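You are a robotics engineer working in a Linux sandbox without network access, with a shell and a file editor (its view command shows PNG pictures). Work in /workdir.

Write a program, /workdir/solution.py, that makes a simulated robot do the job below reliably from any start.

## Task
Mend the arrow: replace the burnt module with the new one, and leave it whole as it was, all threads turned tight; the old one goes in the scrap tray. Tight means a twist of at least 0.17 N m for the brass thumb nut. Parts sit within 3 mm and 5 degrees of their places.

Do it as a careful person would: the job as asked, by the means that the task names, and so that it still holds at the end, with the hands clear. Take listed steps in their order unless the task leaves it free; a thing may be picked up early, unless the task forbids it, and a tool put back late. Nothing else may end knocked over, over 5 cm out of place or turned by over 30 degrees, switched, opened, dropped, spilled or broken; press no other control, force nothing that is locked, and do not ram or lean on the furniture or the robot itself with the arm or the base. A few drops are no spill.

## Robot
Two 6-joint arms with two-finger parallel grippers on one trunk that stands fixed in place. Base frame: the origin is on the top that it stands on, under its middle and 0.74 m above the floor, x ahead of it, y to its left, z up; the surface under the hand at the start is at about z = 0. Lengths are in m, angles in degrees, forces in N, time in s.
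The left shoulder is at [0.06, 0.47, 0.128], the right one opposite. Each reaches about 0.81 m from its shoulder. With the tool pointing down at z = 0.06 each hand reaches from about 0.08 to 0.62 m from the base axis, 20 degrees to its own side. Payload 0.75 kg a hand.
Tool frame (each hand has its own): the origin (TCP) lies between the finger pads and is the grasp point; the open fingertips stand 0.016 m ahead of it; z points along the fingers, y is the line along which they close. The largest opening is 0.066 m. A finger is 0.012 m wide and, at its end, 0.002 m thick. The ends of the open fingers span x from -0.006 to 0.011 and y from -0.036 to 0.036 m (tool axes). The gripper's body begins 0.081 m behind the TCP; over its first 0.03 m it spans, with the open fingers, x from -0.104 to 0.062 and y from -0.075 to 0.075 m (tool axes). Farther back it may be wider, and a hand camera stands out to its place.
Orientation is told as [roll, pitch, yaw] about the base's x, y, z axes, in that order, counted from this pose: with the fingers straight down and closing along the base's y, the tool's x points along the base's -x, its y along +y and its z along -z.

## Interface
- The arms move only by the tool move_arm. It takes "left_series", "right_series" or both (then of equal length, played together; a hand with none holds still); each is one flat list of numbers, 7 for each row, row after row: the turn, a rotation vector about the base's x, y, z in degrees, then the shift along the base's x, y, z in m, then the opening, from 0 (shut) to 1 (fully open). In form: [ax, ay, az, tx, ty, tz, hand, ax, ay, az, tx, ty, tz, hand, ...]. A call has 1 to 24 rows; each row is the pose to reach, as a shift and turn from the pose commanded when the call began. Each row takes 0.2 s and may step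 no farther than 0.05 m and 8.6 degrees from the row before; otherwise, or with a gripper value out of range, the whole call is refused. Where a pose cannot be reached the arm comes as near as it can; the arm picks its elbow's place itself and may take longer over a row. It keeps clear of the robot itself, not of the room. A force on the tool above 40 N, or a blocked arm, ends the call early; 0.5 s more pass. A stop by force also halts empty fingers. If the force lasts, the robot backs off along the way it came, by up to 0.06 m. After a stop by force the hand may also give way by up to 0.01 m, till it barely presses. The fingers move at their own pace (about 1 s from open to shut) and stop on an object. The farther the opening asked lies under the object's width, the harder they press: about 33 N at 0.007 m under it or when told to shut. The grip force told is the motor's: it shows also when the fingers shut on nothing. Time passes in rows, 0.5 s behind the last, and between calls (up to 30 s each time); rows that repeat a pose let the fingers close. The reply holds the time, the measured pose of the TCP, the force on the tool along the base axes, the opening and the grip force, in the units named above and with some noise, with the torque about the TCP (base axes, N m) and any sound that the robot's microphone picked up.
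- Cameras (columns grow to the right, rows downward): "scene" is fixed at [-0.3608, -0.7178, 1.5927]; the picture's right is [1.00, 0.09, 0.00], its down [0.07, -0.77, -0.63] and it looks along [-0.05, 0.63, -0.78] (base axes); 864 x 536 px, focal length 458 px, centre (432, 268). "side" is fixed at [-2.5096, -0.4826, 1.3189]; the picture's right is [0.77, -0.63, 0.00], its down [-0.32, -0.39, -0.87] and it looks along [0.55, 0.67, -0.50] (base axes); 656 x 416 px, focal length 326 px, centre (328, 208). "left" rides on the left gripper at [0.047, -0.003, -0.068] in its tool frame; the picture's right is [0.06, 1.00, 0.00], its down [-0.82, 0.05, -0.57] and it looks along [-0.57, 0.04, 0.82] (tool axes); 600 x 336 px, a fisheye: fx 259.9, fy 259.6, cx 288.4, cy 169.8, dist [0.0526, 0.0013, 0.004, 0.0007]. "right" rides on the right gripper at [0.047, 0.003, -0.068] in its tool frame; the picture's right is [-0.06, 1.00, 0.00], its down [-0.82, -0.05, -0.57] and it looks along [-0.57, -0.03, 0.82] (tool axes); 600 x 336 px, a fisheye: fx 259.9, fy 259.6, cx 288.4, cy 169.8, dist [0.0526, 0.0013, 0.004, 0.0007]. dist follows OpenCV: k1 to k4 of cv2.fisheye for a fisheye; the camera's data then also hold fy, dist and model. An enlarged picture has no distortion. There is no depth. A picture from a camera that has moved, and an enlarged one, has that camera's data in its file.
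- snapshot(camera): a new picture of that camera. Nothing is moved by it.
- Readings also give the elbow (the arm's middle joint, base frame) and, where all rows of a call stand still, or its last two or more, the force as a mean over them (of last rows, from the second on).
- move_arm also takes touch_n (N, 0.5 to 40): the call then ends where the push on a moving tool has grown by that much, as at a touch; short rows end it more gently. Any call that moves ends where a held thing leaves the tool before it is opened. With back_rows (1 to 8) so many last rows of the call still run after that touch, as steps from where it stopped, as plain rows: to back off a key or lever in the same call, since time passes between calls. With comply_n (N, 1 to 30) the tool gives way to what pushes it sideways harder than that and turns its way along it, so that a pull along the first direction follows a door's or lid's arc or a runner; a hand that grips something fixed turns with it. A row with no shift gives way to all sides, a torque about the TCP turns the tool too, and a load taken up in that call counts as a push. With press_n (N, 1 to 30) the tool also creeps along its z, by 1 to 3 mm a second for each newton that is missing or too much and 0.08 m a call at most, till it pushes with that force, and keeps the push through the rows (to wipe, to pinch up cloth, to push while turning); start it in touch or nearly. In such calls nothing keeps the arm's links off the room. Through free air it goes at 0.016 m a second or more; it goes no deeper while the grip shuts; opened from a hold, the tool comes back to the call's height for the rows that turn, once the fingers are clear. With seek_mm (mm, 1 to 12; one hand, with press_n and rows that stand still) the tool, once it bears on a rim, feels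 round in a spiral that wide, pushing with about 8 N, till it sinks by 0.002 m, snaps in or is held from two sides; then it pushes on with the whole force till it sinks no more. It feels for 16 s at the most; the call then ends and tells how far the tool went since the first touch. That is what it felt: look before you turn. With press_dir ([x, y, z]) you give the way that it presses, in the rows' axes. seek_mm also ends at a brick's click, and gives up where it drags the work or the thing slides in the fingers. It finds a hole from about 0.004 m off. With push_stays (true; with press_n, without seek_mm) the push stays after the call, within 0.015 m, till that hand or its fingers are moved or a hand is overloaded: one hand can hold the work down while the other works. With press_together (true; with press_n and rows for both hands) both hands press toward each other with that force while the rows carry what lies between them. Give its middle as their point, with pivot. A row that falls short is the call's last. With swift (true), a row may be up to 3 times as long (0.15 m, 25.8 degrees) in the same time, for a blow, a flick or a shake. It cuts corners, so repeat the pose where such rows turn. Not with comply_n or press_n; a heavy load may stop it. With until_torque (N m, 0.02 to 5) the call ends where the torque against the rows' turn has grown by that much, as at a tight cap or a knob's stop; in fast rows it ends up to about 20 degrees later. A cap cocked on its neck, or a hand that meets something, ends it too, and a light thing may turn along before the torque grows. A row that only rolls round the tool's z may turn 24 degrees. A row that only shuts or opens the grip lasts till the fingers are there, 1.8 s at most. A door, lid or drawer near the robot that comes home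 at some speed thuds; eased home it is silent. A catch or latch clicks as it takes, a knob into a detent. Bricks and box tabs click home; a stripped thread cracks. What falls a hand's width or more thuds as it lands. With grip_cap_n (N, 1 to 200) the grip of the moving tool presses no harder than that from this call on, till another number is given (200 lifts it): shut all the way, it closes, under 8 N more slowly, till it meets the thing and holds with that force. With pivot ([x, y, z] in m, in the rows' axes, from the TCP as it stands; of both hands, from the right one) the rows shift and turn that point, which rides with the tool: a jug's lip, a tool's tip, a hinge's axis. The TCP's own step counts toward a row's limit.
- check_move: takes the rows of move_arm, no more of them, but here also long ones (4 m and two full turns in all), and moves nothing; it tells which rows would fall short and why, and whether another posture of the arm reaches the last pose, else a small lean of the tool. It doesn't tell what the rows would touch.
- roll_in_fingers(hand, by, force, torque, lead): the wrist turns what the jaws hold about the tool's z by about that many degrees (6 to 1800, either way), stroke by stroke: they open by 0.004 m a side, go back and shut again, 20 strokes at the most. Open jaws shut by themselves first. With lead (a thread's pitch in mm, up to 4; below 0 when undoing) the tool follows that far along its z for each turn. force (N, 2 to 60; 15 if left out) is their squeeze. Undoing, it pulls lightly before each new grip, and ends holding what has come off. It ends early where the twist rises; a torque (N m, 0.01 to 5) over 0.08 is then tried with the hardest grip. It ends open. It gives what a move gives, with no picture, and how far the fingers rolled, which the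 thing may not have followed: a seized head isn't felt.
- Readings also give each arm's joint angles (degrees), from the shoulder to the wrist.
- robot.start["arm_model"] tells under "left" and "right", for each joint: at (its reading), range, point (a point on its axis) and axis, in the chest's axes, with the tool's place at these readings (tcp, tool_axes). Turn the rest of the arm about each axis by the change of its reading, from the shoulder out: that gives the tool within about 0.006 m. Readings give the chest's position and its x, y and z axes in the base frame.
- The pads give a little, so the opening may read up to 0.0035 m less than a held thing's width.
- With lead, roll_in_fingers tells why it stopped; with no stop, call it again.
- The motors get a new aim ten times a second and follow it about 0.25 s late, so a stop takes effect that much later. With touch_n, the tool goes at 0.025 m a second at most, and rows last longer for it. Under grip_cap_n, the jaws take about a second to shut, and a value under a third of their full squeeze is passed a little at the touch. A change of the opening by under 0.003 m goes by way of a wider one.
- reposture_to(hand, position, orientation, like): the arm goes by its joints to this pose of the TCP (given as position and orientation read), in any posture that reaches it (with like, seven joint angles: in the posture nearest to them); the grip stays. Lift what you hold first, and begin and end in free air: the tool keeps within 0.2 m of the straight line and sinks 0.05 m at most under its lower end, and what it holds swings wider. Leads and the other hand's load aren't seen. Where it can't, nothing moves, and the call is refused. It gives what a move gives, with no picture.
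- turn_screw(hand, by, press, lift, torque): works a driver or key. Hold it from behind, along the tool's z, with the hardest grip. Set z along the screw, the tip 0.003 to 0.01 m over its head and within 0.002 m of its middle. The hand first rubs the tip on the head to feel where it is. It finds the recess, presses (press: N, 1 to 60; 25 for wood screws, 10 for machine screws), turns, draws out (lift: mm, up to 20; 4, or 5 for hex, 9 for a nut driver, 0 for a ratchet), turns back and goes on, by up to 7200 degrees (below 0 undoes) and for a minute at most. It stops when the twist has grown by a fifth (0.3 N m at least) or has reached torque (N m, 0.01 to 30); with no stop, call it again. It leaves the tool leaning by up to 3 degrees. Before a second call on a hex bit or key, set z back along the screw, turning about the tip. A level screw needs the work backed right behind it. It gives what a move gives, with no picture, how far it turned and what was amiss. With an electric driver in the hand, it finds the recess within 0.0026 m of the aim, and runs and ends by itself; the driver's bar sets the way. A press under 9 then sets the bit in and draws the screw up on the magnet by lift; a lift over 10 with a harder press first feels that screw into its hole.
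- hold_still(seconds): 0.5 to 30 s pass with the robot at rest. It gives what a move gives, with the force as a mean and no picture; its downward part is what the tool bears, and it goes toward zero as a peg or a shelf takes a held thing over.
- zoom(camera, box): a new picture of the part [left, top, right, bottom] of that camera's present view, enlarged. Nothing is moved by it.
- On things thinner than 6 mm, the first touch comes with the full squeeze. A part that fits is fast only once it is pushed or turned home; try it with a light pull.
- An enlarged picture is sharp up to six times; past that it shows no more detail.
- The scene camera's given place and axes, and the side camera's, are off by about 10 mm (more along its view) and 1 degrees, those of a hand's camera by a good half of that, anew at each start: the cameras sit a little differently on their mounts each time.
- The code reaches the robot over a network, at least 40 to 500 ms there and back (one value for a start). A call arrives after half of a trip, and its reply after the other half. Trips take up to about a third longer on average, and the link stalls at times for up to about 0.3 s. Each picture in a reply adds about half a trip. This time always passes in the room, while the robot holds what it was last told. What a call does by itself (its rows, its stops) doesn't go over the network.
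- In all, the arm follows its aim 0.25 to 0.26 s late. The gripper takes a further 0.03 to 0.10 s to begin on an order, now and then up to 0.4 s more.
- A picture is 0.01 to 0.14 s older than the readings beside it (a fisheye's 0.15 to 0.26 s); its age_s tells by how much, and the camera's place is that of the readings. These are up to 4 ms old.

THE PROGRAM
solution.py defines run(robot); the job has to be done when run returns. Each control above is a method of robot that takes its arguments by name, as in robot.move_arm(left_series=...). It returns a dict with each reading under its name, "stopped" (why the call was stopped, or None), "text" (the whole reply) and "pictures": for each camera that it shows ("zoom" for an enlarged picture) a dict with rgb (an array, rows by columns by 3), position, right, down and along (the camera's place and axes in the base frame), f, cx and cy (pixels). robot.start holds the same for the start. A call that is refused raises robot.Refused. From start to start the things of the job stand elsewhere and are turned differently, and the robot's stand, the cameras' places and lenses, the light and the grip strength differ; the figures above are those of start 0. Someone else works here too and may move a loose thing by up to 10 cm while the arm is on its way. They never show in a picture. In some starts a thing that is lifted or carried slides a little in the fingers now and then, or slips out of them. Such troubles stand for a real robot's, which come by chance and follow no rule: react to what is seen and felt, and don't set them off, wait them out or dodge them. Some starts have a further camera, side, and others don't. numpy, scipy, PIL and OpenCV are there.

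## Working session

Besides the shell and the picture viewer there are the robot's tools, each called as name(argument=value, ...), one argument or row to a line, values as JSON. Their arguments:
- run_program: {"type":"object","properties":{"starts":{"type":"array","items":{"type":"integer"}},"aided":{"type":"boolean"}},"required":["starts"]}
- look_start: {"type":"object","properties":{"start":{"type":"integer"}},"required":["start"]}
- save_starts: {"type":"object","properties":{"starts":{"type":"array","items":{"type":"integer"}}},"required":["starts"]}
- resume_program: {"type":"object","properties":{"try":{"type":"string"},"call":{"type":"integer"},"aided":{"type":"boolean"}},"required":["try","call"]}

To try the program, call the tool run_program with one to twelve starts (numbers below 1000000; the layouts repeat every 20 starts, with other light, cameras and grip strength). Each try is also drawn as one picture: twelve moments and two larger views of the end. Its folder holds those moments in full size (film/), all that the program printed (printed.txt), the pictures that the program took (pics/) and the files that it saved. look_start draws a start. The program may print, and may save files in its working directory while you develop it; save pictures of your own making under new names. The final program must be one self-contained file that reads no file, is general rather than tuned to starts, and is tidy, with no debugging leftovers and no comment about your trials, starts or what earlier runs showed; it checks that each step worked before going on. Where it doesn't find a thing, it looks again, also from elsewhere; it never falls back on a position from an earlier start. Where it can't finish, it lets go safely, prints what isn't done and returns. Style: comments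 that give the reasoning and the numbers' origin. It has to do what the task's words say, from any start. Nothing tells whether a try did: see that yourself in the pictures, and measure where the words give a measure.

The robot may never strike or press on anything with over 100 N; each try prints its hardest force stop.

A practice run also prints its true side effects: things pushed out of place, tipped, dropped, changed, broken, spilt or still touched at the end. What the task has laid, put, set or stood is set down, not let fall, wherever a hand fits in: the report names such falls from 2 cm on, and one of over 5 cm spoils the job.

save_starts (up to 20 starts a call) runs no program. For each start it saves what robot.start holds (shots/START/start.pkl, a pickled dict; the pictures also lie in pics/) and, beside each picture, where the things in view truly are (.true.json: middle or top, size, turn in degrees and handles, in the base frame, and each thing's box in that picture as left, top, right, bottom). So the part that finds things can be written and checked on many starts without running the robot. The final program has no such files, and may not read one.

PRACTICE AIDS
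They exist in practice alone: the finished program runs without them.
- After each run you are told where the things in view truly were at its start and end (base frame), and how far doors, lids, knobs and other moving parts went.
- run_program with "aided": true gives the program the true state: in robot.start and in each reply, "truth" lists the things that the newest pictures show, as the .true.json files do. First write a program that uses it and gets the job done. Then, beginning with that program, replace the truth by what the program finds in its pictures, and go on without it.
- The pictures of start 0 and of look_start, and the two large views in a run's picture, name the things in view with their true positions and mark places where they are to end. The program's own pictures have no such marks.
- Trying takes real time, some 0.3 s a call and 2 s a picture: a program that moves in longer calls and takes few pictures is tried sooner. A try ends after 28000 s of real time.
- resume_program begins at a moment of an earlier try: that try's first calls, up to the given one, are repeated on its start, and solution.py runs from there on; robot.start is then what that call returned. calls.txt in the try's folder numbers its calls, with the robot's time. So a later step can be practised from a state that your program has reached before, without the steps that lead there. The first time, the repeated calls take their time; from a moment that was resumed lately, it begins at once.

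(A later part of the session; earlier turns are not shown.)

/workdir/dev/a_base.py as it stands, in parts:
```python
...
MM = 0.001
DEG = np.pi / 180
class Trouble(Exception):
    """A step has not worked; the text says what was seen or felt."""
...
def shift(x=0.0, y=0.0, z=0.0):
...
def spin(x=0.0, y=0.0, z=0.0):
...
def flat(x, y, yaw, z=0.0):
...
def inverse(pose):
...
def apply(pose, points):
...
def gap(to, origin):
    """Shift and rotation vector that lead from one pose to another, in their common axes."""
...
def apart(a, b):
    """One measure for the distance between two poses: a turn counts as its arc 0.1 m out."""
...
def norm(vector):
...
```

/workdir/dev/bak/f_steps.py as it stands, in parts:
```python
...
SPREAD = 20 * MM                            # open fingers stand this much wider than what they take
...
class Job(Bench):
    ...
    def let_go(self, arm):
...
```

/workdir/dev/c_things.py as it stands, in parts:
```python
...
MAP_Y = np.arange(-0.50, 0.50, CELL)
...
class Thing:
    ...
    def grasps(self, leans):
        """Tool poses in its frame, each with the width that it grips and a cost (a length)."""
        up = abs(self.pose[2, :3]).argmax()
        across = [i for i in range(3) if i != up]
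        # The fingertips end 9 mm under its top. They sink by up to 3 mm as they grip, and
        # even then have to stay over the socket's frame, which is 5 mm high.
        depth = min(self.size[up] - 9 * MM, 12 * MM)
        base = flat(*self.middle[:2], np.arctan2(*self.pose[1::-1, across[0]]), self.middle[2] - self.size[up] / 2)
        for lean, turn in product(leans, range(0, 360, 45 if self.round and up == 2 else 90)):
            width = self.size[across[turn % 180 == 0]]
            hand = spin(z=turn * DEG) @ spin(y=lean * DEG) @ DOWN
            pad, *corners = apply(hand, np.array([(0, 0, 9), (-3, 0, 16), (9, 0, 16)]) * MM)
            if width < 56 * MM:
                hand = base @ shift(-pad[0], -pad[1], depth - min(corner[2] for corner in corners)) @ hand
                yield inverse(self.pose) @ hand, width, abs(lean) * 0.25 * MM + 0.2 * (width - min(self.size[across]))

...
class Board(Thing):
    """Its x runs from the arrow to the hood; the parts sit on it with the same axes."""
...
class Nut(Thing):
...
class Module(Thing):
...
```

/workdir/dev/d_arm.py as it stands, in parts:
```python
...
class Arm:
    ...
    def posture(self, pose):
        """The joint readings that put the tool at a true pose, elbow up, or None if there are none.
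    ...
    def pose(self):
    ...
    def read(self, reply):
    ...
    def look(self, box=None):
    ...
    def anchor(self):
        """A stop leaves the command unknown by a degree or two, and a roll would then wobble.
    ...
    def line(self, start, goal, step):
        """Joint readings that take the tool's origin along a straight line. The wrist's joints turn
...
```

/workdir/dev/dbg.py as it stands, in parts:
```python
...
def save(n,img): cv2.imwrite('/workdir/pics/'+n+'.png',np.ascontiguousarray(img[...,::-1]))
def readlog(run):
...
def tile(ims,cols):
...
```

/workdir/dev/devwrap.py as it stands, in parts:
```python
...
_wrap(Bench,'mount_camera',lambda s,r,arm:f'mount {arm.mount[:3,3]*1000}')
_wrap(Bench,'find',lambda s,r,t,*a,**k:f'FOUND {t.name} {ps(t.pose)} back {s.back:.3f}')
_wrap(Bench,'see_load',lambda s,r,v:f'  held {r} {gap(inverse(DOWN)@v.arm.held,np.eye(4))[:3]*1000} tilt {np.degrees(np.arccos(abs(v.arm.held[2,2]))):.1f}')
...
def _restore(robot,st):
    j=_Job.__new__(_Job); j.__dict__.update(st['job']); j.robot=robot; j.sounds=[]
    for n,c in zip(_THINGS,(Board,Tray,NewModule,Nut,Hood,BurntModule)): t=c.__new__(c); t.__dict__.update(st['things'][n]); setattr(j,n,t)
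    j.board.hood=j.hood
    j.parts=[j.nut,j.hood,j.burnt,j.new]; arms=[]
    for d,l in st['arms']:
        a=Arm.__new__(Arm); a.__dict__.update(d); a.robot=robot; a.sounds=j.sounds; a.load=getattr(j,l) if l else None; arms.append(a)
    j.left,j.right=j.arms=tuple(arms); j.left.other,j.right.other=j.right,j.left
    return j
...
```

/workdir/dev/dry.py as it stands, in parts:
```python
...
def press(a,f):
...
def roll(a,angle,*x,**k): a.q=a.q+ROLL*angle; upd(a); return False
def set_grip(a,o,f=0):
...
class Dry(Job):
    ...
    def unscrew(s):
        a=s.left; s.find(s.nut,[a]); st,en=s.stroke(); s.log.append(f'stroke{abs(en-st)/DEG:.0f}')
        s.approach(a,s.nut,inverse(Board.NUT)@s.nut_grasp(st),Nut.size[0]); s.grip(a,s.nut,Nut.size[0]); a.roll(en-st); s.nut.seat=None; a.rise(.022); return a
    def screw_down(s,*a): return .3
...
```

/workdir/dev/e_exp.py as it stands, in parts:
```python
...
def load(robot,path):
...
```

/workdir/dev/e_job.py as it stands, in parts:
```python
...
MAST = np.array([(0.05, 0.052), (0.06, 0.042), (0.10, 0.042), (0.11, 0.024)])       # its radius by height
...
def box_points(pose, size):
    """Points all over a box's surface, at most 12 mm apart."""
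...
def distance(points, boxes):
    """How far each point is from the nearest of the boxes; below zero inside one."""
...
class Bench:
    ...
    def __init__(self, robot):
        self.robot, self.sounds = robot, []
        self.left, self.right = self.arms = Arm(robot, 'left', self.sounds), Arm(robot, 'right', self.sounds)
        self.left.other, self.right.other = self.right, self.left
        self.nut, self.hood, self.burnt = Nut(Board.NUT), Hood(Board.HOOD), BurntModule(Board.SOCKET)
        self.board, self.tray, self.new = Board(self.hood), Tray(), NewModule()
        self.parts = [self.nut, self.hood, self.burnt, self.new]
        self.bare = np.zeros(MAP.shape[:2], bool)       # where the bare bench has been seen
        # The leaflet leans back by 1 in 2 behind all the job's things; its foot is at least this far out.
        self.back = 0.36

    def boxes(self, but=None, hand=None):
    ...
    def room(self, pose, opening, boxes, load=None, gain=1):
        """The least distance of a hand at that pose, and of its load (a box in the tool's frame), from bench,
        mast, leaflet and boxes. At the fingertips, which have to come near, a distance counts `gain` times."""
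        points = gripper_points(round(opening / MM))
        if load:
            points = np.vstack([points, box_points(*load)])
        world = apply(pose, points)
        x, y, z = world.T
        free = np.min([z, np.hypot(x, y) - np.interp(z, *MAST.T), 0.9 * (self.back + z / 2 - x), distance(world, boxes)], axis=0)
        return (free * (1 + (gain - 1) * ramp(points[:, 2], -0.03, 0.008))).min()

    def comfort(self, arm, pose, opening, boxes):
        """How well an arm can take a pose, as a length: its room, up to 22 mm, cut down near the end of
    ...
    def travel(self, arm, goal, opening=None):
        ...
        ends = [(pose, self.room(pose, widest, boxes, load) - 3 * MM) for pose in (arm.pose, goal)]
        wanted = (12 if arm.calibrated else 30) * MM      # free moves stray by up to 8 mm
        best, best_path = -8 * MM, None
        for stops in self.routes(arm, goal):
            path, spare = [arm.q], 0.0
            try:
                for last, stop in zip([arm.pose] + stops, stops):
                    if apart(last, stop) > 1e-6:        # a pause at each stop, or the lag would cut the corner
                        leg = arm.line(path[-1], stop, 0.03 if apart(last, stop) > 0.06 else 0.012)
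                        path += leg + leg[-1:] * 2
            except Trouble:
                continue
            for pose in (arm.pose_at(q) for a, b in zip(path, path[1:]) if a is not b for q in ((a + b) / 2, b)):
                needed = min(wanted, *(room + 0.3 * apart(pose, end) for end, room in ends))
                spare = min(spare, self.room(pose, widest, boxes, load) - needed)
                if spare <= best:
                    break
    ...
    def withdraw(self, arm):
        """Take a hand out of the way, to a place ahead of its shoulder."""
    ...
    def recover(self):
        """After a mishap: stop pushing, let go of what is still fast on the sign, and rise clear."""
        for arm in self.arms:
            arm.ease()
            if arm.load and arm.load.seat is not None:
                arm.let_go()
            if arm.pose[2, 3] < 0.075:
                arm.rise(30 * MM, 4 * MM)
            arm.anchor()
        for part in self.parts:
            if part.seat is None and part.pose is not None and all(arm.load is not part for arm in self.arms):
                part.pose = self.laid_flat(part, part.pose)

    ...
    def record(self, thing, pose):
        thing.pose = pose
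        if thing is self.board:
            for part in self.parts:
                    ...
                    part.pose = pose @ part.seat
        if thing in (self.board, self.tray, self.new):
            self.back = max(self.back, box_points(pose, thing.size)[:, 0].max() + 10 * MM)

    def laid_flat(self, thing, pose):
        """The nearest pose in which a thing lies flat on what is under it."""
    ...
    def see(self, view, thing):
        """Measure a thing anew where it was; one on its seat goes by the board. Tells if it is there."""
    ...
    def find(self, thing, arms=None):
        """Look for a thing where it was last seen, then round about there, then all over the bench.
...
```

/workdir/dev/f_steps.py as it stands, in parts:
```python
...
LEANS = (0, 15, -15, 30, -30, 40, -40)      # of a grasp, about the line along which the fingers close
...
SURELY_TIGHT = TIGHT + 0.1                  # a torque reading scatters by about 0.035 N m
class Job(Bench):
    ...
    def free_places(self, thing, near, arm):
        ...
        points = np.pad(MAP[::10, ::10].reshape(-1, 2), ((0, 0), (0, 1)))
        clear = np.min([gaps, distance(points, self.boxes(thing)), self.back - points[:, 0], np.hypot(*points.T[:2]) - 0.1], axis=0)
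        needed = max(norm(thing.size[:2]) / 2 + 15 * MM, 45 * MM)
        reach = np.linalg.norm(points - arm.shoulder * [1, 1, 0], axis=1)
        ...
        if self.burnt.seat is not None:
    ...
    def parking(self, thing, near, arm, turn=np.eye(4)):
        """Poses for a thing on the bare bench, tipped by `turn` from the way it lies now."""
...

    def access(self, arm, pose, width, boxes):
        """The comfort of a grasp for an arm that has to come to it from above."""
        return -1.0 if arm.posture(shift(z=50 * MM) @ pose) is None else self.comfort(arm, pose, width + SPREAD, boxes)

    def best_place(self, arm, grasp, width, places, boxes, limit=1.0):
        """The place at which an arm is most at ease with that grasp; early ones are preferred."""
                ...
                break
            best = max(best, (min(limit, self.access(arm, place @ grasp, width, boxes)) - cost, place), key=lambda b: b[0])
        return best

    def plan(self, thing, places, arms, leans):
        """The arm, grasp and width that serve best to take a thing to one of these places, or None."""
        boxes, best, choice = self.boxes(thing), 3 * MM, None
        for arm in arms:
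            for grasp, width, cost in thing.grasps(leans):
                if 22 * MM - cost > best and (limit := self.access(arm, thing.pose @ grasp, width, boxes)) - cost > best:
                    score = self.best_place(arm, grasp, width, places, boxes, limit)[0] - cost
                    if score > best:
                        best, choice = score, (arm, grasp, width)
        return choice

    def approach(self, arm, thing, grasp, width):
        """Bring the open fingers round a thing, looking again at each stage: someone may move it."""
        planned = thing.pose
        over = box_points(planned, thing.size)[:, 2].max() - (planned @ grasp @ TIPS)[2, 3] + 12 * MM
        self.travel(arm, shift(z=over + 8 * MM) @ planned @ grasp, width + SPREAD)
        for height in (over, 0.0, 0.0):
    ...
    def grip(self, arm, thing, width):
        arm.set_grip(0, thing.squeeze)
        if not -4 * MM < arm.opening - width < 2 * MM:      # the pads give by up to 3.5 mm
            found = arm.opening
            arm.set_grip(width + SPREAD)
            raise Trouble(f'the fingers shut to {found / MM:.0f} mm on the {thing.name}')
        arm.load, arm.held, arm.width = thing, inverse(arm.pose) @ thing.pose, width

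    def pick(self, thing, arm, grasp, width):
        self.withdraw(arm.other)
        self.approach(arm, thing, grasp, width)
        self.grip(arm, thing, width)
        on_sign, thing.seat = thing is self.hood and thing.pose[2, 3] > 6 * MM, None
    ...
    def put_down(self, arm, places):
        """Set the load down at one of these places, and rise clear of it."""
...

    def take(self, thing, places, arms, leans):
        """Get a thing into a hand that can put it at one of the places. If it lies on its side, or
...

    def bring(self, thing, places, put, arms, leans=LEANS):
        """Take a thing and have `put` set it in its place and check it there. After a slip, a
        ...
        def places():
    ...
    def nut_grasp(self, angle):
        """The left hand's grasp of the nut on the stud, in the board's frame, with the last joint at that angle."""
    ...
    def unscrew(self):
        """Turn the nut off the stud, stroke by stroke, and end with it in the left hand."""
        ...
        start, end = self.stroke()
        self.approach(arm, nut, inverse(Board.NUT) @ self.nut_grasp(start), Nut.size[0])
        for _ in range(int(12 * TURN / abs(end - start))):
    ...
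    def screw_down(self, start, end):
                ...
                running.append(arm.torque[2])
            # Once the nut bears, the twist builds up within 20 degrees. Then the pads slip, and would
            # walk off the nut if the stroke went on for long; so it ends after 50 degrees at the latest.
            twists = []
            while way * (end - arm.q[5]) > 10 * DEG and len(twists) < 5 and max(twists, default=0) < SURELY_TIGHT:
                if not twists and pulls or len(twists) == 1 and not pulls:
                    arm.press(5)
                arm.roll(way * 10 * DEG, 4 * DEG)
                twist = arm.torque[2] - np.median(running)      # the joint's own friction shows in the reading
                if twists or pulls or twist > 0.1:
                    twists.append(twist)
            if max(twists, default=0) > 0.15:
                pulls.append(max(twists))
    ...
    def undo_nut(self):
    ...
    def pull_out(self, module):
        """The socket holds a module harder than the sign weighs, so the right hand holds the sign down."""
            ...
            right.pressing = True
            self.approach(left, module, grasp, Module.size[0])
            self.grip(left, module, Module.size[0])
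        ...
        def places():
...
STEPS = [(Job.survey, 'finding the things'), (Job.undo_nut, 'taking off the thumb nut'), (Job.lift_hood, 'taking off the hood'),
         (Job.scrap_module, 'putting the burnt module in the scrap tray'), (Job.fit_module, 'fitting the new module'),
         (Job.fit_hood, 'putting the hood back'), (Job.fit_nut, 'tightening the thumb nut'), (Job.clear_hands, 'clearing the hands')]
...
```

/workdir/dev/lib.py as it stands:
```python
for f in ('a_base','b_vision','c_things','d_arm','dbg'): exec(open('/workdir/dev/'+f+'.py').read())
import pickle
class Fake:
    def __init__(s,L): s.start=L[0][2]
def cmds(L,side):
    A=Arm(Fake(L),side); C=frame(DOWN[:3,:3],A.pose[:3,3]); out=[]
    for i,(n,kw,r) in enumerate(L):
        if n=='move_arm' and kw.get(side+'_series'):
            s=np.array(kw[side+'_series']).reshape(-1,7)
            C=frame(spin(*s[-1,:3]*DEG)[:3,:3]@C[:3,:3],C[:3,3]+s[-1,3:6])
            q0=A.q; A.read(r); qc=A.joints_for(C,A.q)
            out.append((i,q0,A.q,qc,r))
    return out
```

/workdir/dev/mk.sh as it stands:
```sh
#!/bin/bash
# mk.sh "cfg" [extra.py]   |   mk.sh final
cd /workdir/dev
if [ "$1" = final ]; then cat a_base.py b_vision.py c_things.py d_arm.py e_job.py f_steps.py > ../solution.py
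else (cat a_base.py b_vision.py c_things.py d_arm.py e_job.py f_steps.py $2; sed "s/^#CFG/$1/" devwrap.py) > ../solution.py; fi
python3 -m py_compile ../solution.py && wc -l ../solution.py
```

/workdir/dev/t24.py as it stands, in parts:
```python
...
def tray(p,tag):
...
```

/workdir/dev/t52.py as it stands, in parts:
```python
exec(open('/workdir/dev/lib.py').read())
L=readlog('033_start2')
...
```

```bash
cd /workdir/dev; mkdir -p bak2; cp a_base.py b_vision.py c_things.py d_arm.py e_job.py f_steps.py devwrap.py bak2/
cd ../runs; for d in 0*; do for f in $d/trace.txt $d/printed.txt; do [ -f $f ] && grep -aH "was moved" $f | cut -c1-120 | head -1; done; done | sort -u | head -20
for s in 202 207; do echo == $s; grep -av "fit#\|settle" 040_start$s/trace.txt | sed -n '/===== fit_hood/,/Trying/p' | cut -c1-190; done
```

```text
023_start16/printed.txt:the burnt module was moved
023_start16/trace.txt:the burnt module was moved
035_start100/printed.txt:Trying again: the new module was moved.
035_start100/trace.txt:Trying again: the new module was moved.
037_start100/printed.txt:Trying again: the new module was moved.
037_start100/trace.txt:Trying again: the new module was moved.
038_start100/printed.txt:Trying again: the new module was moved.
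038_start100/trace.txt:Trying again: the new module was moved.
039_start100/printed.txt:Trying again: the new module was moved.
039_start100/trace.txt:Trying again: the new module was moved.
040_start208/printed.txt:Trying again: the thumb nut was moved.
040_start208/trace.txt:Trying again: the thumb nut was moved.
== 202
[272] ===== fit_hood
[273] travel left (140.2,158.7,110.0,y-12.8,t0.0) miss [ 2.1  -1.07  5.92 -0.85 -0.25  0.34] q [ 75.  -2. 115.  -2.  70.  59.] sag [ 0.24 -0.16  0.67  0.03 -1.55  0.38] 
[274] FOUND hood (140.1,158.7,-1.7,y-103.0,t0.2) back 0.398 
[274] plan hood 1 places -> left (0.0,0.0,28.0,y90.0,t0.2) 
[275] travel left (140.0,158.7,62.4,y-13.0,t0.0) miss [-1.39  1.27  0.85 -0.09 -0.13 -0.07] q [ 75.   3. 121.  -2.  60.  59.] sag [-0.01  0.27  0.32  0.15 -1.51  0.13] 
[283] GRIP hood left 0.047 (140.3,158.6,29.2,y-12.8,t0.7) 
[285]   held True [  0.13   0.21 -29.65] tilt 0.7 
[286] travel left (256.9,63.8,89.6,y-12.4,t0.4) miss [ 1.06  0.23 -6.39  0.11 -0.04 -0.22] q [63. 23. 87. -2. 74. 48.] sag [ 0.32 -0.41  0.21  0.01 -0.94  0.71] 
[287]   held True [ -0.08   0.24 -29.53] tilt 0.6 
[287]   over_seat [-0.03  0.68 41.12  0.01 -0.02  0.1 ] 
[290]   held True [ -0.09   0.21 -29.53] tilt 0.5 
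[290]   over_seat [ 0.29 -0.09 47.11 -0.3   0.38 -0.01] 
[291]   held True [ -0.1    0.21 -29.53] tilt 0.5 
[291]   over_seat [ 0.4  -0.06 47.29 -0.29  0.34 -0.03] 
[303]   held True [ -0.12   0.18 -29.47] tilt 0.5 
[303]   over_seat [-0.74 -0.99 10.56 -0.09  0.22 -0.07] 
[312]   held True [ -0.09   0.21 -29.51] tilt 0.6 
[312]   over_seat [-0.17 -0.5  12.18  0.1   0.15 -0.02] 
[313]   set_down 12.2 -> (258.9,63.0,45.9,y-12.6,t0.7) F [ 0.8 -0.2 11.3] load (259.0,62.9,16.4,y-102.7,t0.6) 
[314]   press left 6 -> (258.7,63.4,45.4,y-12.6,t0.6) F [-2.2  4.  10.7] other [-0.9 -0.8 -0.8] 
[315]   held True [ -0.12   0.19 -29.43] tilt 0.6 
[315]   over_seat [ 1.03  1.13  2.7   0.46  0.02 -0.07] 
Trying again: the hood has not gone all the way down.
== 207
[271] ===== fit_hood
[272] travel left (80.4,199.5,110.0,y4.0,t0.0) miss [ 0.51 -1.68  7.97 -0.71 -0.48  0.39] q [ 87. -12. 125.  -3.  66.  90.] sag [-0.25  0.38  0.38  0.03 -1.34 -0.04] 
[273] FOUND hood (80.5,199.6,-1.2,y-86.1,t0.2) back 0.476 
[273] plan hood 1 places -> left (0.0,0.0,28.0,y90.0,t0.2) 
[274] travel left (80.4,199.6,63.0,y3.9,t0.0) miss [ 0.13  1.17 -1.89  0.34 -0.06  0.09] q [ 87.  -6. 131.  -2.  55.  89.] sag [-0.27  0.14  0.2   0.13 -1.26 -0.21] 
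[280] GRIP hood left 0.0471 (81.0,200.2,27.2,y4.0,t0.5) 
[282]   held True [ -0.91  -0.17 -27.42] tilt 0.6 
[283] travel left (222.3,31.1,87.0,y4.0,t0.5) miss [ 1.88 -1.19 -7.2   0.   -0.34  0.02] q [71. 27. 81. -3. 72. 73.] sag [-0.11 -0.3  -0.06  0.09 -0.56  0.15] 
[284]   held True [ -1.03  -0.14 -27.35] tilt 0.5 
[284]   over_seat [ 1.    2.35 40.45  0.21 -0.21  0.28] 
[287]   held True [ -1.04  -0.15 -27.33] tilt 0.5 
[287]   over_seat [ 0.81 -1.18 46.01 -0.45 -0.12 -0.  ] 
[288]   held True [ -1.04  -0.16 -27.33] tilt 0.5 
[288]   over_seat [ 1.17 -1.35 45.9  -0.52 -0.06 -0.09] 
[295]   held True [ -1.09  -0.13 -27.3 ] tilt 0.5 
[295]   over_seat [-1.23 -0.12 10.    0.08  0.27  0.27] 
[297]   held True [ -1.08  -0.12 -27.3 ] tilt 0.5 
[297]   over_seat [ 0.7   0.04 10.8  -0.01  0.08  0.19] 
[298]   set_down 10.8 -> (222.9,26.4,46.8,y3.8,t1.0) F [-0.1  1.8 13.4] load (222.1,25.8,19.5,y-86.3,t1.4) 
[299]   press left 6 -> (223.0,26.3,46.8,y3.8,t1.0) F [ 0.3  1.1 11.2] other [ 0.3  0.9 -0.5] 
[300]   held True [ -2.49  -0.07 -27.03] tilt 5.3 
[300]   over_seat [ 5.54 -0.43  7.26 -4.86 -1.33  0.06] 
Trying again: the hood has not gone all the way down.
```

```bash
cd /workdir/dev; python3 - <<'E'
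import re
def sub(f,a,b,n=1):
    s=open(f).read(); assert s.count(a)>=1,(f,a); assert n!=1 or s.count(a)==1,(f,a,s.count(a)); open(f,'w').write(s.replace(a,b))
# leaflet bound by y
sub('e_job.py',"""        # The leaflet leans back by 1 in 2 behind all the job's things; its foot is at least this far out.
        self.back = 0.36
""","""        # The leaflet leans back by 1 in 2 behind all the job's things; along MAP_Y, its foot is at least this far out.
        self.back = np.full(len(MAP_Y), 0.36)
""")
sub('e_job.py',"""        free = np.min([z, np.hypot(x, y) - np.interp(z, *MAST.T), 0.9 * (self.back + z / 2 - x), distance(world, boxes)], axis=0)
""","""        mast, leaflet = np.hypot(x, y) - np.interp(z, *MAST.T), 0.9 * (np.interp(y, MAP_Y, self.back) + z / 2 - x)
        free = np.min([z, mast, leaflet, distance(world, boxes)], axis=0)
""")
sub('e_job.py',"""        if thing in (self.board, self.tray, self.new):
            self.back = max(self.back, box_points(pose, thing.size)[:, 0].max() + 10 * MM)
""","""        # What was laid out has room behind it. A part that has rolled may touch the leaflet, which stands up to 7 degrees askew.
        far = box_points(pose, thing.size)[:, 0].max()
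        laid_out = thing in (self.board, self.tray) or thing is self.new and self.nut.seat is not None
        self.back = np.maximum(self.back, far + 10 * MM if laid_out else far - 0.13 * abs(MAP_Y - pose[1, 3]))
""")
sub('e_job.py',"leg = arm.line(path[-1], stop, 0.03 if apart(last, stop) > 0.06 else 0.012)",
    "leg = arm.line(path[-1], stop, 0.012 if load or apart(last, stop) < 0.06 else 0.03)")
sub('e_job.py',"""            if arm.load and arm.load.seat is not None:
                arm.let_go()
""","""            if arm.grip == 0 and (arm.load is None or arm.load.seat is not None):
                arm.set_grip(arm.opening + SPREAD)
""")
sub('f_steps.py',"""        clear = np.min([gaps, distance(points, self.boxes(thing)), self.back - points[:, 0], np.hypot(*points.T[:2]) - 0.1], axis=0)
""","""        leaflet, mast = np.interp(points[:, 1], MAP_Y, self.back) - points[:, 0], np.hypot(*points.T[:2]) - 0.1
        clear = np.min([gaps, distance(points, self.boxes(thing)), leaflet, mast], axis=0)
""")
sub('f_steps.py',"""    def access(self, arm, pose, width, boxes):
        \"\"\"The comfort of a grasp for an arm that has to come to it from above.\"\"\"
        return -1.0 if arm.posture(shift(z=50 * MM) @ pose) is None else self.comfort(arm, pose, width + SPREAD, boxes)
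""","""    def access(self, arm, pose, opening, boxes):
        \"\"\"The comfort of a grasp for an arm that has to come to it from above.\"\"\"
        return -1.0 if arm.posture(shift(z=50 * MM) @ pose) is None else self.comfort(arm, pose, opening, boxes)
""")
sub('f_steps.py',"self.access(arm, place @ grasp, width, boxes)) - cost, place)","self.access(arm, place @ grasp, width + SPREAD, boxes)) - cost, place)")
sub('f_steps.py',"""    def plan(self, thing, places, arms, leans):
        \"\"\"The arm, grasp and width that serve best to take a thing to one of these places, or None.\"\"\"
        boxes, best, choice = self.boxes(thing), 3 * MM, None
        for arm in arms:
            for grasp, width, cost in thing.grasps(leans):
                if 22 * MM - cost > best and (limit := self.access(arm, thing.pose @ grasp, width, boxes)) - cost > best:
                    score = self.best_place(arm, grasp, width, places, boxes, limit)[0] - cost
                    if score > best:
                        best, choice = score, (arm, grasp, width)
        return choice

    def approach(self, arm, thing, grasp, width):
""","""    def plan(self, thing, places, arms, leans, cramped=False):
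        \"\"\"The arm, grasp, width and opening that serve best to take a thing to one of these places, or None.
        In a cramped spot the fingers open by just 4 mm a side, and an awkward grasp is not held against it.\"\"\"
        boxes, best, choice = self.boxes(thing), 3 * MM, None
        for arm, (grasp, width, cost) in product(arms, thing.grasps(leans)):
            opening, cost = (width + 8 * MM, cost / 5) if cramped else (width + SPREAD, cost)
            if 22 * MM - cost > best and (limit := self.access(arm, thing.pose @ grasp, opening, boxes)) - cost > best:
                score = self.best_place(arm, grasp, width, places, boxes, limit)[0] - cost
                if score > best:
                    best, choice = score, (arm, grasp, width, opening)
        return choice

    def approach(self, arm, thing, grasp, opening):
""")
sub('f_steps.py',"@ planned @ grasp, width + SPREAD)","@ planned @ grasp, opening)")
sub('f_steps.py',"""        arm.set_grip(0, thing.squeeze)
        if not -4 * MM < arm.opening - width < 2 * MM:      # the pads give by up to 3.5 mm
            found = arm.opening
            arm.set_grip(width + SPREAD)
            raise Trouble(f'the fingers shut to {found / MM:.0f} mm on the {thing.name}')
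""","""        before = arm.opening
        arm.set_grip(0, thing.squeeze)
        if not -4 * MM < (found := arm.opening) - width < 2 * MM:       # the pads give by up to 3.5 mm
            arm.set_grip(before)
            raise Trouble(f'the fingers shut to {found / MM:.0f} mm on the {thing.name}')
""")
sub('f_steps.py',"""    def pick(self, thing, arm, grasp, width):
        self.withdraw(arm.other)
        self.approach(arm, thing, grasp, width)
""","""    def pick(self, thing, arm, grasp, width, opening):
        self.withdraw(arm.other)
        self.approach(arm, thing, grasp, opening)
""")
s=open('f_steps.py').read()
a=s.index("    def take(self"); b=s.index("    def bring(self")
s=s[:a]+'''    def ways(self, thing, places, arms, leans):
        """Ways to get a thing nearer to its places, the best first: (places, arms, leans, if it is then there).
        If it lies the wrong way up, or out of those arms' reach, either hand sets it down in a better way."""
        near = self.tray.middle if thing is self.burnt else thing.middle
        if thing.upright or thing is self.burnt:
            yield places(), arms, leans, True
        else:       # tipped by 72 degrees, about as far as the hand has room to lean, it falls onto the next face
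            axes = self.laid_flat(thing, thing.pose)[:3, :3].T
            for axis in (axes[1], -axes[1]) if axes[2, 2] < -0.5 else (np.cross(axes[2], [0, 0, 1]),):
                yield self.parking(thing, near, arms[0], spin(*72 * DEG * axis)), self.arms, LEANS, False
        yield self.parking(thing, near, arms[0]), self.arms, LEANS, False

    def take(self, thing, places, arms, leans):
        """Get a thing, from wherever it is, into a hand that can put it at one of the places."""
        for _ in range(7):
            if thing.seat is None or not self.see(self.left.look(), thing):
                self.find(thing)
            on_board = apply(inverse(self.board.pose), thing.middle)
            if thing is self.nut and norm(on_board[:2] - Board.NUT[:2, 3]) < 4 * MM:
                return self.unscrew()
            if isinstance(thing, Module) and norm(on_board - apply(Board.SOCKET, [0, 0, Module.size[2] / 2])) < 4 * MM:
                return self.pull_out(thing)
            for cramped, (goals, hands, angles, there) in product((False, True), self.ways(thing, places, arms, leans)):
                if choice := self.plan(thing, goals, hands, angles, cramped):
                    break
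            else:
                break
            arm = self.pick(thing, *choice)
            if there:
                return arm
            self.put_down(arm, goals)
        raise Trouble(f'the {thing.name} cannot be gripped where it lies')

'''+s[b:]
open('f_steps.py','w').write(s)
sub('f_steps.py',"@ self.nut_grasp(start), Nut.size[0])","@ self.nut_grasp(start), Nut.size[0] + SPREAD)")
sub('f_steps.py',"self.approach(left, module, grasp, Module.size[0])","self.approach(left, module, grasp, Module.size[0] + SPREAD)")
sub('f_steps.py',"""            # Once the nut bears, the twist builds up within 20 degrees. Then the pads slip, and would
            # walk off the nut if the stroke went on for long; so it ends after 50 degrees at the latest.
            twists = []
            while way * (end - arm.q[5]) > 10 * DEG and len(twists) < 5 and max(twists, default=0) < SURELY_TIGHT:
                if not twists and pulls or len(twists) == 1 and not pulls:
                    arm.press(5)
                arm.roll(way * 10 * DEG, 4 * DEG)
                twist = arm.torque[2] - np.median(running)      # the joint's own friction shows in the reading
                if twists or pulls or twist > 0.1:
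                    twists.append(twist)
""","""            # Once the nut bears, the twist builds up within 20 degrees. Then the pads slip, and walk off
            # the nut if the stroke goes on; so it ends after 50 degrees, or when the hand starts to stray.
            twists, centred = [], arm.pose
            while way * (end - arm.q[5]) > 10 * DEG and len(twists) < 5 and max(twists, default=0) < SURELY_TIGHT:
                if len(twists) == (0 if pulls else 1):
                    arm.press(5)
                    centred = arm.pose
                arm.roll(way * 10 * DEG, 4 * DEG)
                twist = arm.torque[2] - np.median(running)      # the joint's own friction shows in the reading
                if twists or pulls or twist > 0.1:
                    twists.append(twist)
                if len(twists) > 1 and norm(gap(arm.pose, centred)[:2]) > 2.5 * MM:
                    break
""")
sub('c_things.py',"""        # The fingertips end 9 mm under its top. They sink by up to 3 mm as they grip, and
        # even then have to stay over the socket's frame, which is 5 mm high.
        depth = min(self.size[up] - 9 * MM, 12 * MM)
""","""        # The fingertips end 9 mm under its top, and well under the middle of what is round. They sink by
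        # up to 3 mm as they grip, and even then have to stay over the socket's frame, which is 5 mm high.
        depth = 5 * MM if self.round else min(self.size[up] - 9 * MM, 12 * MM)
""")
sub('devwrap.py',"back {s.back:.3f}","back {np.interp(t.pose[1,3],MAP_Y,s.back):.3f}")
sub('devwrap.py',"j.robot=robot; j.sounds=[]","j.robot=robot; j.sounds=[]; j.back=j.back+np.zeros(len(MAP_Y))")
sub('dry.py',"inverse(Board.NUT)@s.nut_grasp(st),Nut.size[0])","inverse(Board.NUT)@s.nut_grasp(st),Nut.size[0]+SPREAD)")
E
tail -12 off.py; grep -n "def layouts" -A14 *.py | head -30
```

```text
import glob,os,pickle
for f in ('a_base','b_vision','c_things','d_arm','e_job','f_steps','dbg'): exec(open('/workdir/dev/'+f+'.py').read())
_w=open('/workdir/dev/devwrap.py').read()
exec(_w[_w.index('_THINGS='):_w.index('def truth')]); exec(_w[_w.index('def ps('):_w.index('def _wrap')]); _Job=Job
U=np.array([1000]*3+[57.3]*3)
def state(run,step):
    d=glob.glob(f'/workdir/runs/{run}*')[0]
    return _restore(None,pickle.load(open(f'{d}/step{step}.pkl','rb')))
dbg.py:72:def layouts():
dbg.py-73-    import json,glob; out=[]
dbg.py-74-    for s in range(20):
dbg.py-75-        T={}
dbg.py-76-        for f in glob.glob(f'/workdir/shots/{s}/pics/*.true.json'):
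dbg.py-77-            d=json.load(open(f)); d=d if isinstance(d,list) else d.get('things',d)
dbg.py-78-            T.update({t['name']:flat(*t['centre'][:2],t['yaw']*DEG) for t in d if 'centre' in t})
dbg.py-79-        out.append(T)
dbg.py-80-    return out
dbg.py-81-class Start:
dbg.py-82-    def __init__(s,k): s.start=pickle.load(open(f'/workdir/shots/{k}/start.pkl','rb'))
dbg.py-83-def fitview(L,f):
dbg.py-84-    n,k,r=L[f['call']]; v=View(r['pictures']['zoom' if n=='zoom' else f['side']],f['white']); v.pose=f['pose']; v.doubt=f['doubt']; mask_fingers(v,f['mount'],f['opening']); return v
dbg.py-85-def thing_of(f):
dbg.py-86-    t={t.name:t for t in (Board(Hood(Board.HOOD if f.get('hooded',True) else None)),Tray(),NewModule(),Nut(),Hood(),BurntModule())}[f['thing']]; t.__dict__.update(f.get('attrs',{})); return t
```

```bash
cd /workdir/dev; cat > x13.py <<'E'


def _exp(j):
    for a in j.arms:
        a.read(j.robot.start); a.command=a.q.copy(); a.lead=np.zeros(6); a.adrift=True; a.anchor()
    j.nut.seat=None; j.nut.pose=flat(.33,.097,0)
    j.undo_nut()
STEPS[1]=(_exp,'exp')
E
./mk.sh "RESUME=('040_start212',0);UNTIL=1" x13.py; (timeout 500 python3 dry.py 0 1 2 3 4 5 6 7 8 9 10 11 12 13 14 15 16 17 18 19 > /tmp/dry.txt 2>&1 &)
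```

```text
1937 ../solution.py
```

resume_program(
  try="040_start212",
  call=186,
  aided=true,
)

```text
start 212: the program ran to its end; ended at 643 s after 106 calls; force stops 0; side effects: none; picture: runs/041_start212/film.png
truly, at the start (base frame, m): arrow sign board middle [0.192, 0.084, 0.024], turned -54.0 degrees; grey hood middle [0.236, 0.023, 0.026], turned -54.0 degrees; new module middle [0.297, -0.16, 0.01], turned -135.0 degrees; brass thumb nut middle [0.216, 0.008, 0.047], turned -54.0 degrees; scrap tray top [0.395, -0.065, 0.004], turned -90.0 degrees; scrap tray middle [0.395, -0.065, 0.012], turned -90.0 degrees; blue neon vee middle [0.345, -0.265, 0.008], turned -86.0 degrees; arrow sign leaflet middle [0.573, 0.088, 0.133], turned -87.0 degrees; long blue neon stroke middle [0.245, -0.265, 0.008], turned -93.0 degrees; orange neon curl middle [0.442, -0.29, 0.008], turned -98.0 degrees; yellow neon reel middle [0.595, 0.455, 0.018], turned -138.0 degrees; marked clear plate middle [0.32, -0.48, 0.005], turned -90.0 degrees
truly, at the end (base frame, m): arrow sign board middle [0.19, 0.085, 0.024], turned -53.0 degrees; grey hood middle [0.234, 0.025, 0.026], turned -53.0 degrees; new module middle [0.297, -0.16, 0.01], turned -135.0 degrees; brass thumb nut middle [0.332, 0.086, 0.007], turned 96.0 degrees; scrap tray top [0.395, -0.065, 0.004], turned -90.0 degrees; scrap tray middle [0.395, -0.065, 0.012], turned -90.0 degrees; marked clear plate middle [0.32, -0.48, 0.005], turned -90.0 degrees; arrow sign leaflet middle [0.573, 0.088, 0.133], turned -87.0 degrees; long blue neon stroke middle [0.245, -0.265, 0.008], turned -93.0 degrees; blue neon vee middle [0.345, -0.265, 0.008], turned -86.0 degrees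; gel glue bottle middle [0.435, -0.675, 0.061], turned -90.0 degrees; orange neon curl middle [0.442, -0.29, 0.008], turned -98.0 degrees; cocktail sign leaflet middle [0.619, -0.48, 0.133], turned -90.0 degrees
The arrow is mended.
```

```bash
cd /workdir/dev; cat /tmp/dry.txt; grep -av "fit#\|settle" ../runs/041_start212/trace.txt | cut -c1-150; cat > pics.py <<'E'
# pics.py RUN i j k ... : tile the pictures of these calls (or all, with 'all')
exec(open('/workdir/dev/lib.py').read())
import sys
L=readlog(sys.argv[1]); ims=[]
idx=[i for i in range(1,len(L)) if L[i][2]['pictures']] if sys.argv[2]=='all' else [int(a) for a in sys.argv[2:]]
for i in idx:
    for c,p in L[i][2]['pictures'].items():
        im=p['rgb'][30:290,130:470].copy() if len(idx)>6 else p['rgb'].copy(); cv2.putText(im,str(i),(4,16),0,.5,(255,0,255),2); ims.append(im)
save('a',tile(ims,5 if len(idx)>6 else 2))
E
python3 pics.py 041_start212 all
```

```text
Trying again: the new module has not snapped home.
Trying again: the new module has not snapped home.
Trying again: the new module has not snapped home.
Trying again: the new module has not snapped home.
Trying again: the new module has not snapped home.
Trying again: the new module has not snapped home.
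Trying again: the new module has not snapped home.
Trying again: the new module has not snapped home.
Trying again: the new module has not snapped home.
0 stroke290 thum:l0 | hood:l0 | burn:l30 | new :l0 new :l30 new :l30 new :l30 new :l30 new :l30 new :l30 new :l30 new :l30 new :l30 FAIL the new module has not snapped home 16s
Trying again: the new module has not snapped home.
Trying again: the new module has not snapped home.
Trying again: the new module has not snapped home.
Trying again: the new module has not snapped home.
Trying again: the new module has not snapped home.
Trying again: the new module has not snapped home.
Trying again: the new module has not snapped home.
Trying again: the new module has not snapped home.
Trying again: the new module has not snapped home.
1 stroke290 thum:l0 | hood:l0 | burn:l30 | new :l15 new :l30 new :l30 new :l30 new :l30 new :l30 new :l30 new :l30 new :l30 new :l30 FAIL the new module has not snapped home 27s
Trying again: the new module has not snapped home.
Trying again: the new module has not snapped home.
Trying again: the new module has not snapped home.
Trying again: the new module has not snapped home.
Trying again: the new module has not snapped home.
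Trying again: the new module has not snapped home.
Trying again: the new module has not snapped home.
Trying again: the new module has not snapped home.
Trying again: the new module has not snapped home.
2 stroke290 thum:l0 | hood:l0 | burn:l30 | new :l0 new :l30 new :l30 new :l30 new :l30 new :l30 new :l30 new :l30 new :l30 new :l30 FAIL the new module has not snapped home 27s
Trying again: the new module has not snapped home.
Trying again: the new module has not snapped home.
Trying again: the new module has not snapped home.
Trying again: the new module has not snapped home.
Trying again: the new module has not snapped home.
Trying again: the new module has not snapped home.
Trying again: the new module has not snapped home.
Trying again: the new module has not snapped home.
Trying again: the new module has not snapped home.
3 stroke290 thum:l0 | hood:l0 | burn:l30 | new :l40 new :l30 new :l30 new :l30 new :l30 new :l30 new :l30 new :l30 new :l30 new :l30 FAIL the new module has not snapped home 36s
Trying again: the new module has not snapped home.
Trying again: the new module has not snapped home.
Trying again: the new module has not snapped home.
Trying again: the new module has not snapped home.
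Trying again: the new module has not snapped home.
Trying again: the new module has not snapped home.
Trying again: the new module has not snapped home.
Trying again: the new module has not snapped home.
Trying again: the new module has not snapped home.
4 stroke290 thum:l0 | hood:l0 | burn:l30 | new :l15 new :l30 new :l30 new :l30 new :l30 new :l30 new :l30 new :l30 new :l30 new :l30 FAIL the new module has not snapped home 40s
Trying again: the new module has not snapped home.
Trying again: the new module has not snapped home.
Trying again: the new module has not snapped home.
Trying again: the new module has not snapped home.
Trying again: the new module has not snapped home.
Trying again: the new module has not snapped home.
Trying again: the new module has not snapped home.
Trying again: the new module has not snapped home.
Trying again: the new module has not snapped home.
5 stroke290 thum:l0 | hood:l0 | burn:l30 | new :l0 new :l30 new :l30 new :l30 new :l30 new :l30 new :l30 new :l30 new :l30 new :l30 FAIL the new module has not snapped home 37s
Trying again: the new module has not snapped home.
Trying again: the new module has not snapped home.
Trying again: the new module has not snapped home.
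Trying again: the new module has not snapped home.
Trying again: the new module has not snapped home.
Trying again: the new module has not snapped home.
Trying again: the new module has not snapped home.
Trying again: the new module has not snapped home.
Trying again: the new module has not snapped home.
6 stroke290 thum:l0 | hood:l0 | burn:l20 burn:r0 | new :r0 new :l0 new :l20 new :l20 new :l20 new :l20 new :l20 new :l20 new :l20 new :l20 new :l20 FAIL the new module has not snapped home 29s
Trying again: the new module has not snapped home.
Trying again: the new module has not snapped home.
Trying again: the new module has not snapped home.
Trying again: the new module has not snapped home.
Trying again: the new module has not snapped home.
Trying again: the new module has not snapped home.
Trying again: the new module has not snapped home.
Trying again: the new module has not snapped home.
Trying again: the new module has not snapped home.
7 stroke290 thum:l0 | hood:l0 | burn:l30 | new :l30 new :l30 new :l30 new :l30 new :l30 new :l30 new :l30 new :l30 new :l30 new :l30 FAIL the new module has not snapped home 16s
Trying again: the new module has not snapped home.
Trying again: the new module has not snapped home.
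Trying again: the new module has not snapped home.
Trying again: the new module has not snapped home.
Trying again: the new module has not snapped home.
Trying again: the new module has not snapped home.
Trying again: the new module has not snapped home.
Trying again: the new module has not snapped home.
Trying again: the new module has not snapped home.
8 stroke290 thum:l0 | hood:l0 | burn:l30 | new :l15 new :l30 new :l30 new :l30 new :l30 new :l30 new :l30 new :l30 new :l30 new :l30 FAIL the new module has not snapped home 19s
Trying again: the new module has not snapped home.
Trying again: the new module has not snapped home.
Trying again: the new module has not snapped home.
Trying again: the new module has not snapped home.
Trying again: the new module has not snapped home.
Trying again: the new module has not snapped home.
Trying again: the new module has not snapped home.
Trying again: the new module has not snapped home.
Trying again: the new module has not snapped home.
9 stroke290 thum:l0 | hood:l0 | burn:l30 | new :r0 new :l0 new :l30 new :l30 new :l30 new :l30 new :l30 new :l30 new :l30 new :l30 new :l30 FAIL the new module has not snapped home 15s
Trying again: the new module has not snapped home.
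Trying again: the new module has not snapped home.
Trying again: the new module has not snapped home.
Trying again: the new module has not snapped home.
Trying again: the new module has not snapped home.
Trying again: the new module has not snapped home.
Trying again: the new module has not snapped home.
Trying again: the new module has not snapped home.
Trying again: the new module has not snapped home.
10 stroke290 thum:l0 | hood:l0 | burn:l30 | new :l15 new :l30 new :l30 new :l30 new :l30 new :l30 new :l30 new :l30 new :l30 new :l30 FAIL the new module has not snapped home 33s
Trying again: the new module has not snapped home.
Trying again: the new module has not snapped home.
Trying again: the new module has not snapped home.
Trying again: the new module has not snapped home.
Trying again: the new module has not snapped home.
Trying again: the new module has not snapped home.
Trying again: the new module has not snapped home.
Trying again: the new module has not snapped home.
Trying again: the new module has not snapped home.
11 stroke290 thum:l0 | hood:l0 | burn:l30 | new :r30 new :l0 new :l30 new :l30 new :l30 new :l30 new :l30 new :l30 new :l30 new :l30 new :l30 FAIL the new module has not snapped home 24s
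Trying again: the new module has not snapped home.
Trying again: the new module has not snapped home.
Trying again: the new module has not snapped home.
Trying again: the new module has not snapped home.
Trying again: the new module has not snapped home.
Trying again: the new module has not snapped home.
Trying again: the new module has not snapped home.
Trying again: the new module has not snapped home.
Trying again: the new module has not snapped home.
12 stroke290 thum:l0 | hood:l0 | burn:l30 | new :l30 new :l30 new :l30 new :l30 new :l30 new :l30 new :l30 new :l30 new :l30 new :l30 FAIL the new module has not snapped home 39s
Trying again: the new module has not snapped home.
Trying again: the new module has not snapped home.
Trying again: the new module has not snapped home.
Trying again: the new module has not snapped home.
Trying again: the new module has not snapped home.
Trying again: the new module has not snapped home.
Trying again: the new module has not snapped home.
Trying again: the new module has not snapped home.
Trying again: the new module has not snapped home.
13 stroke290 thum:l0 | hood:l0 | burn:l30 | new :l15 new :l30 new :l30 new :l30 new :l30 new :l30 new :l30 new :l30 new :l30 new :l30 FAIL the new module has not snapped home 19s
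Trying again: the new module has not snapped home.
Trying again: the new module has not snapped home.
Trying again: the new module has not snapped home.
Trying again: the new module has not snapped home.
Trying again: the new module has not snapped home.
Trying again: the new module has not snapped home.
Trying again: the new module has not snapped home.
Trying again: the new module has not snapped home.
Trying again: the new module has not snapped home.
14 stroke290 thum:l0 | hood:l0 | burn:l20 | new :l0 new :l20 new :l20 new :l20 new :l20 new :l20 new :l20 new :l20 new :l20 new :l20 FAIL the new module has not snapped home 33s
Trying again: the new module has not snapped home.
Trying again: the new module has not snapped home.
Trying again: the new module has not snapped home.
Trying again: the new module has not snapped home.
Trying again: the new module has not snapped home.
Trying again: the new module has not snapped home.
Trying again: the new module has not snapped home.
Trying again: the new module has not snapped home.
Trying again: the new module has not snapped home.
15 stroke230 thum:l0 | hood:l0 | burn:l30 | new :l15 new :l0 new :l30 new :l30 new :l30 new :l30 new :l30 new :l30 new :l30 new :l30 new :l30 FAIL the new module has not snapped home 21s
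Trying again: the new module has not snapped home.
Trying again: the new module has not snapped home.
Trying again: the new module has not snapped home.
Trying again: the new module has not snapped home.
Trying again: the new module has not snapped home.
Trying again: the new module has not snapped home.
Trying again: the new module has not snapped home.
Trying again: the new module has not snapped home.
Trying again: the new module has not snapped home.
16 stroke290 thum:l0 | hood:l0 | burn:l30 | new :l30 new :l30 new :l30 new :l30 new :l30 new :l30 new :l30 new :l30 new :l30 new :l30 FAIL the new module has not snapped home 34s
Trying again: the new module has not snapped home.
Trying again: the new module has not snapped home.
Trying again: the new module has not snapped home.
Trying again: the new module has not snapped home.
Trying again: the new module has not snapped home.
Trying again: the new module has not snapped home.
Trying again: the new module has not snapped home.
Trying again: the new module has not snapped home.
Trying again: the new module has not snapped home.
17 stroke290 thum:l0 | hood:l0 | burn:l20 | new :l0 new :l20 new :l20 new :l20 new :l20 new :l20 new :l20 new :l20 new :l20 new :l20 FAIL the new module has not snapped home 24s
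[0] ===== _exp
[3] travel left (330.0,97.0,110.0,y72.5,t0.0) miss [-1.23  2.16 -2.78  0.49  0.58  0.17] q [ 54.  23.  82.  -3.  75. 126.] sag [ 0.1  -0.53 -0.6  -0.1
[6] travel left (433.8,47.1,103.4,y-165.8,t20.0) miss [-1.65 -0.22 -6.16  0.75  0.35 -0.03] q [  49.   32.   72.   -3.   57. -119.] sag [-0.14 -1.13 -
[7] FOUND thumb nut (456.2,10.6,13.3,y51.0,t90.0) back 0.471 <7s>
[7] plan thumb nut 80 places -> None 
[7] plan thumb nut 80 places -> left (-11.1,4.5,7.0,y-120.0,t90.0) 
[9] travel left (453.5,18.5,59.4,y-14.0,t30.0) miss [ 0.54 -0.09 -2.79 -0.5   0.27 -0.05] q [ 55.  40.  69. -27.  50.  53.] sag [ 0.08 -1.21 -0.61 -0.
[21] GRIP thumb nut left 0.0133 (453.7,18.3,26.7,y-15.5,t30.2) 
[23]   held True [ -2.73  -6.94 -11.02] tilt 89.0 
[24] travel left (396.8,80.5,53.3,y-14.6,t30.5) miss [ 1.93 -2.28  7.82 -0.69 -0.76 -0.13] q [ 57.  25.  95. -36.  41.  64.] sag [ 0.04 -1.07 -0.35 -0
[25]   held True [ -2.84  -7.13 -10.87] tilt 89.0 
[27]   set_down 5.4 -> (397.9,80.5,25.5,y-14.7,t31.2) F [-2.6  2.   8.5] load (399.3,73.0,14.6,y-23.6,t89.9) 
[32] travel left (399.3,79.4,110.0,y-15.2,t0.0) miss [ 1.88  1.17  1.01 -0.23 -0.6   0.36] q [49. 35. 62. -3. 82. 34.] sag [ 0.13 -0.83 -1.26 -0.    0
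[33] FOUND thumb nut (397.9,72.3,12.8,y-3.7,t90.0) back 0.465 
[33] plan thumb nut 80 places -> None <3s>
[33] plan thumb nut 80 places -> left (-8.7,-0.0,7.0,y90.0,t90.0) 
[35] travel left (399.6,79.1,61.1,y165.9,t0.0) miss [ 0.76 -2.93  0.75  0.1  -0.07 -0.07] q [  49.   38.   66.   -3.   76. -145.] sag [-0.06 -1.41 -0.
[46] GRIP thumb nut left 0.0133 (398.7,80.6,24.1,y165.0,t1.8) 
[48]   held True [-0.11  7.51 -8.46] tilt 89.9 
[49] travel left (359.9,120.5,50.8,y166.4,t0.3) miss [ 1.97 -1.38  6.01 -1.06 -0.58 -0.27] q [  49.   26.   87.   -3.   65. -145.] sag [ 0.25 -1.32 -0
[50]   held True [-0.13  7.52 -8.46] tilt 89.9 
[52]   set_down 6.8 -> (357.9,120.7,23.6,y166.4,t0.6) F [-5.2  7.4 10.2] load (356.3,113.3,15.1,y-69.5,t89.6) 
[57] travel left (357.0,120.7,110.0,y166.3,t0.0) miss [-0.94  1.69  0.7   0.15 -0.06  0.12] q [  50.   22.   82.   -3.   75. -144.] sag [ 0.12 -0.94 -
[58] FOUND thumb nut (355.0,113.1,12.3,y-114.5,t90.0) back 0.460 
[58] plan thumb nut 80 places -> left (-10.7,0.0,12.8,y180.0,t50.0) <4s>
[59] travel left (358.1,125.5,56.8,y-103.9,t40.0) miss [ 1.73 -2.3   3.02 -0.28 -0.51 -0.41] q [  34.   20.  107.   49.   50. -104.] sag [ 0.01 -0.94 
[70] GRIP thumb nut left 0.0234 (360.4,125.9,25.6,y-102.8,t40.2) 
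[72]   held True [  1.99  -0.31 -16.35] tilt 50.1 
[74] travel left (398.1,151.0,48.7,y-103.6,t32.1) miss [-0.1  -1.21  0.76 -0.6  -0.27  0.31] q [ 54.  41.  68. -27.  91. -46.] sag [-0.03 -1.02 -0.72 
[75]   held True [  1.97  -0.17 -16.28] tilt 50.1 
[77]   set_down 5.8 -> (398.1,150.5,20.9,y-103.5,t32.3) F [ 1.1 -4.  10.4] load (399.7,157.4,6.1,y76.0,t17.8) 
[82] travel left (401.0,160.6,110.0,y-104.1,t0.0) miss [ 1.36  0.81  3.8  -0.32 -0.41  0.38] q [ 42.  23.  81.  -3.  75. -62.] sag [ 0.14 -1.01 -0.58 
[83] FOUND thumb nut (400.9,159.9,1.0,y77.3,t0.1) back 0.454 
[83] plan thumb nut 80 places -> left (-0.0,-0.0,21.0,y135.0,t0.1) 
[84] travel left (400.9,159.9,51.0,y-147.7,t0.0) miss [ 0.15 -1.82  0.51 -0.25 -0.   -0.28] q [  42.   27.   87.   -3.   65. -106.] sag [ 0.07 -1.1  -
[96] GRIP thumb nut left 0.0238 (400.0,161.1,22.6,y-144.8,t0.5) 
[98]   held True [  0.39   0.08 -20.95] tilt 2.0 
[99] travel left (319.7,79.8,50.9,y-145.0,t2.0) miss [-0.95 -2.59  2.48 -0.5  -0.28 -0.08] q [ 57.  28.  84.  -5.  67. -87.] sag [-0.21 -1.13 -0.59 -0
[100]   held True [  0.42   0.01 -20.79] tilt 2.4 
[102]   set_down 8.3 -> (321.7,80.0,21.8,y-144.9,t2.6) F [-3.3  3.7 12.6] load (322.2,80.2,1.0,y80.1,t0.5) 
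[106] CHECKPOINT 1 _exp [('arrow sig', [0.19, 0.085, 0.024], -53.0, 0), ('grey hood', [0.234, 0.025, 0.026], -53.0, 0), ('new modul', [0.297, -0.16, 0
[106] The arrow is mended.
```

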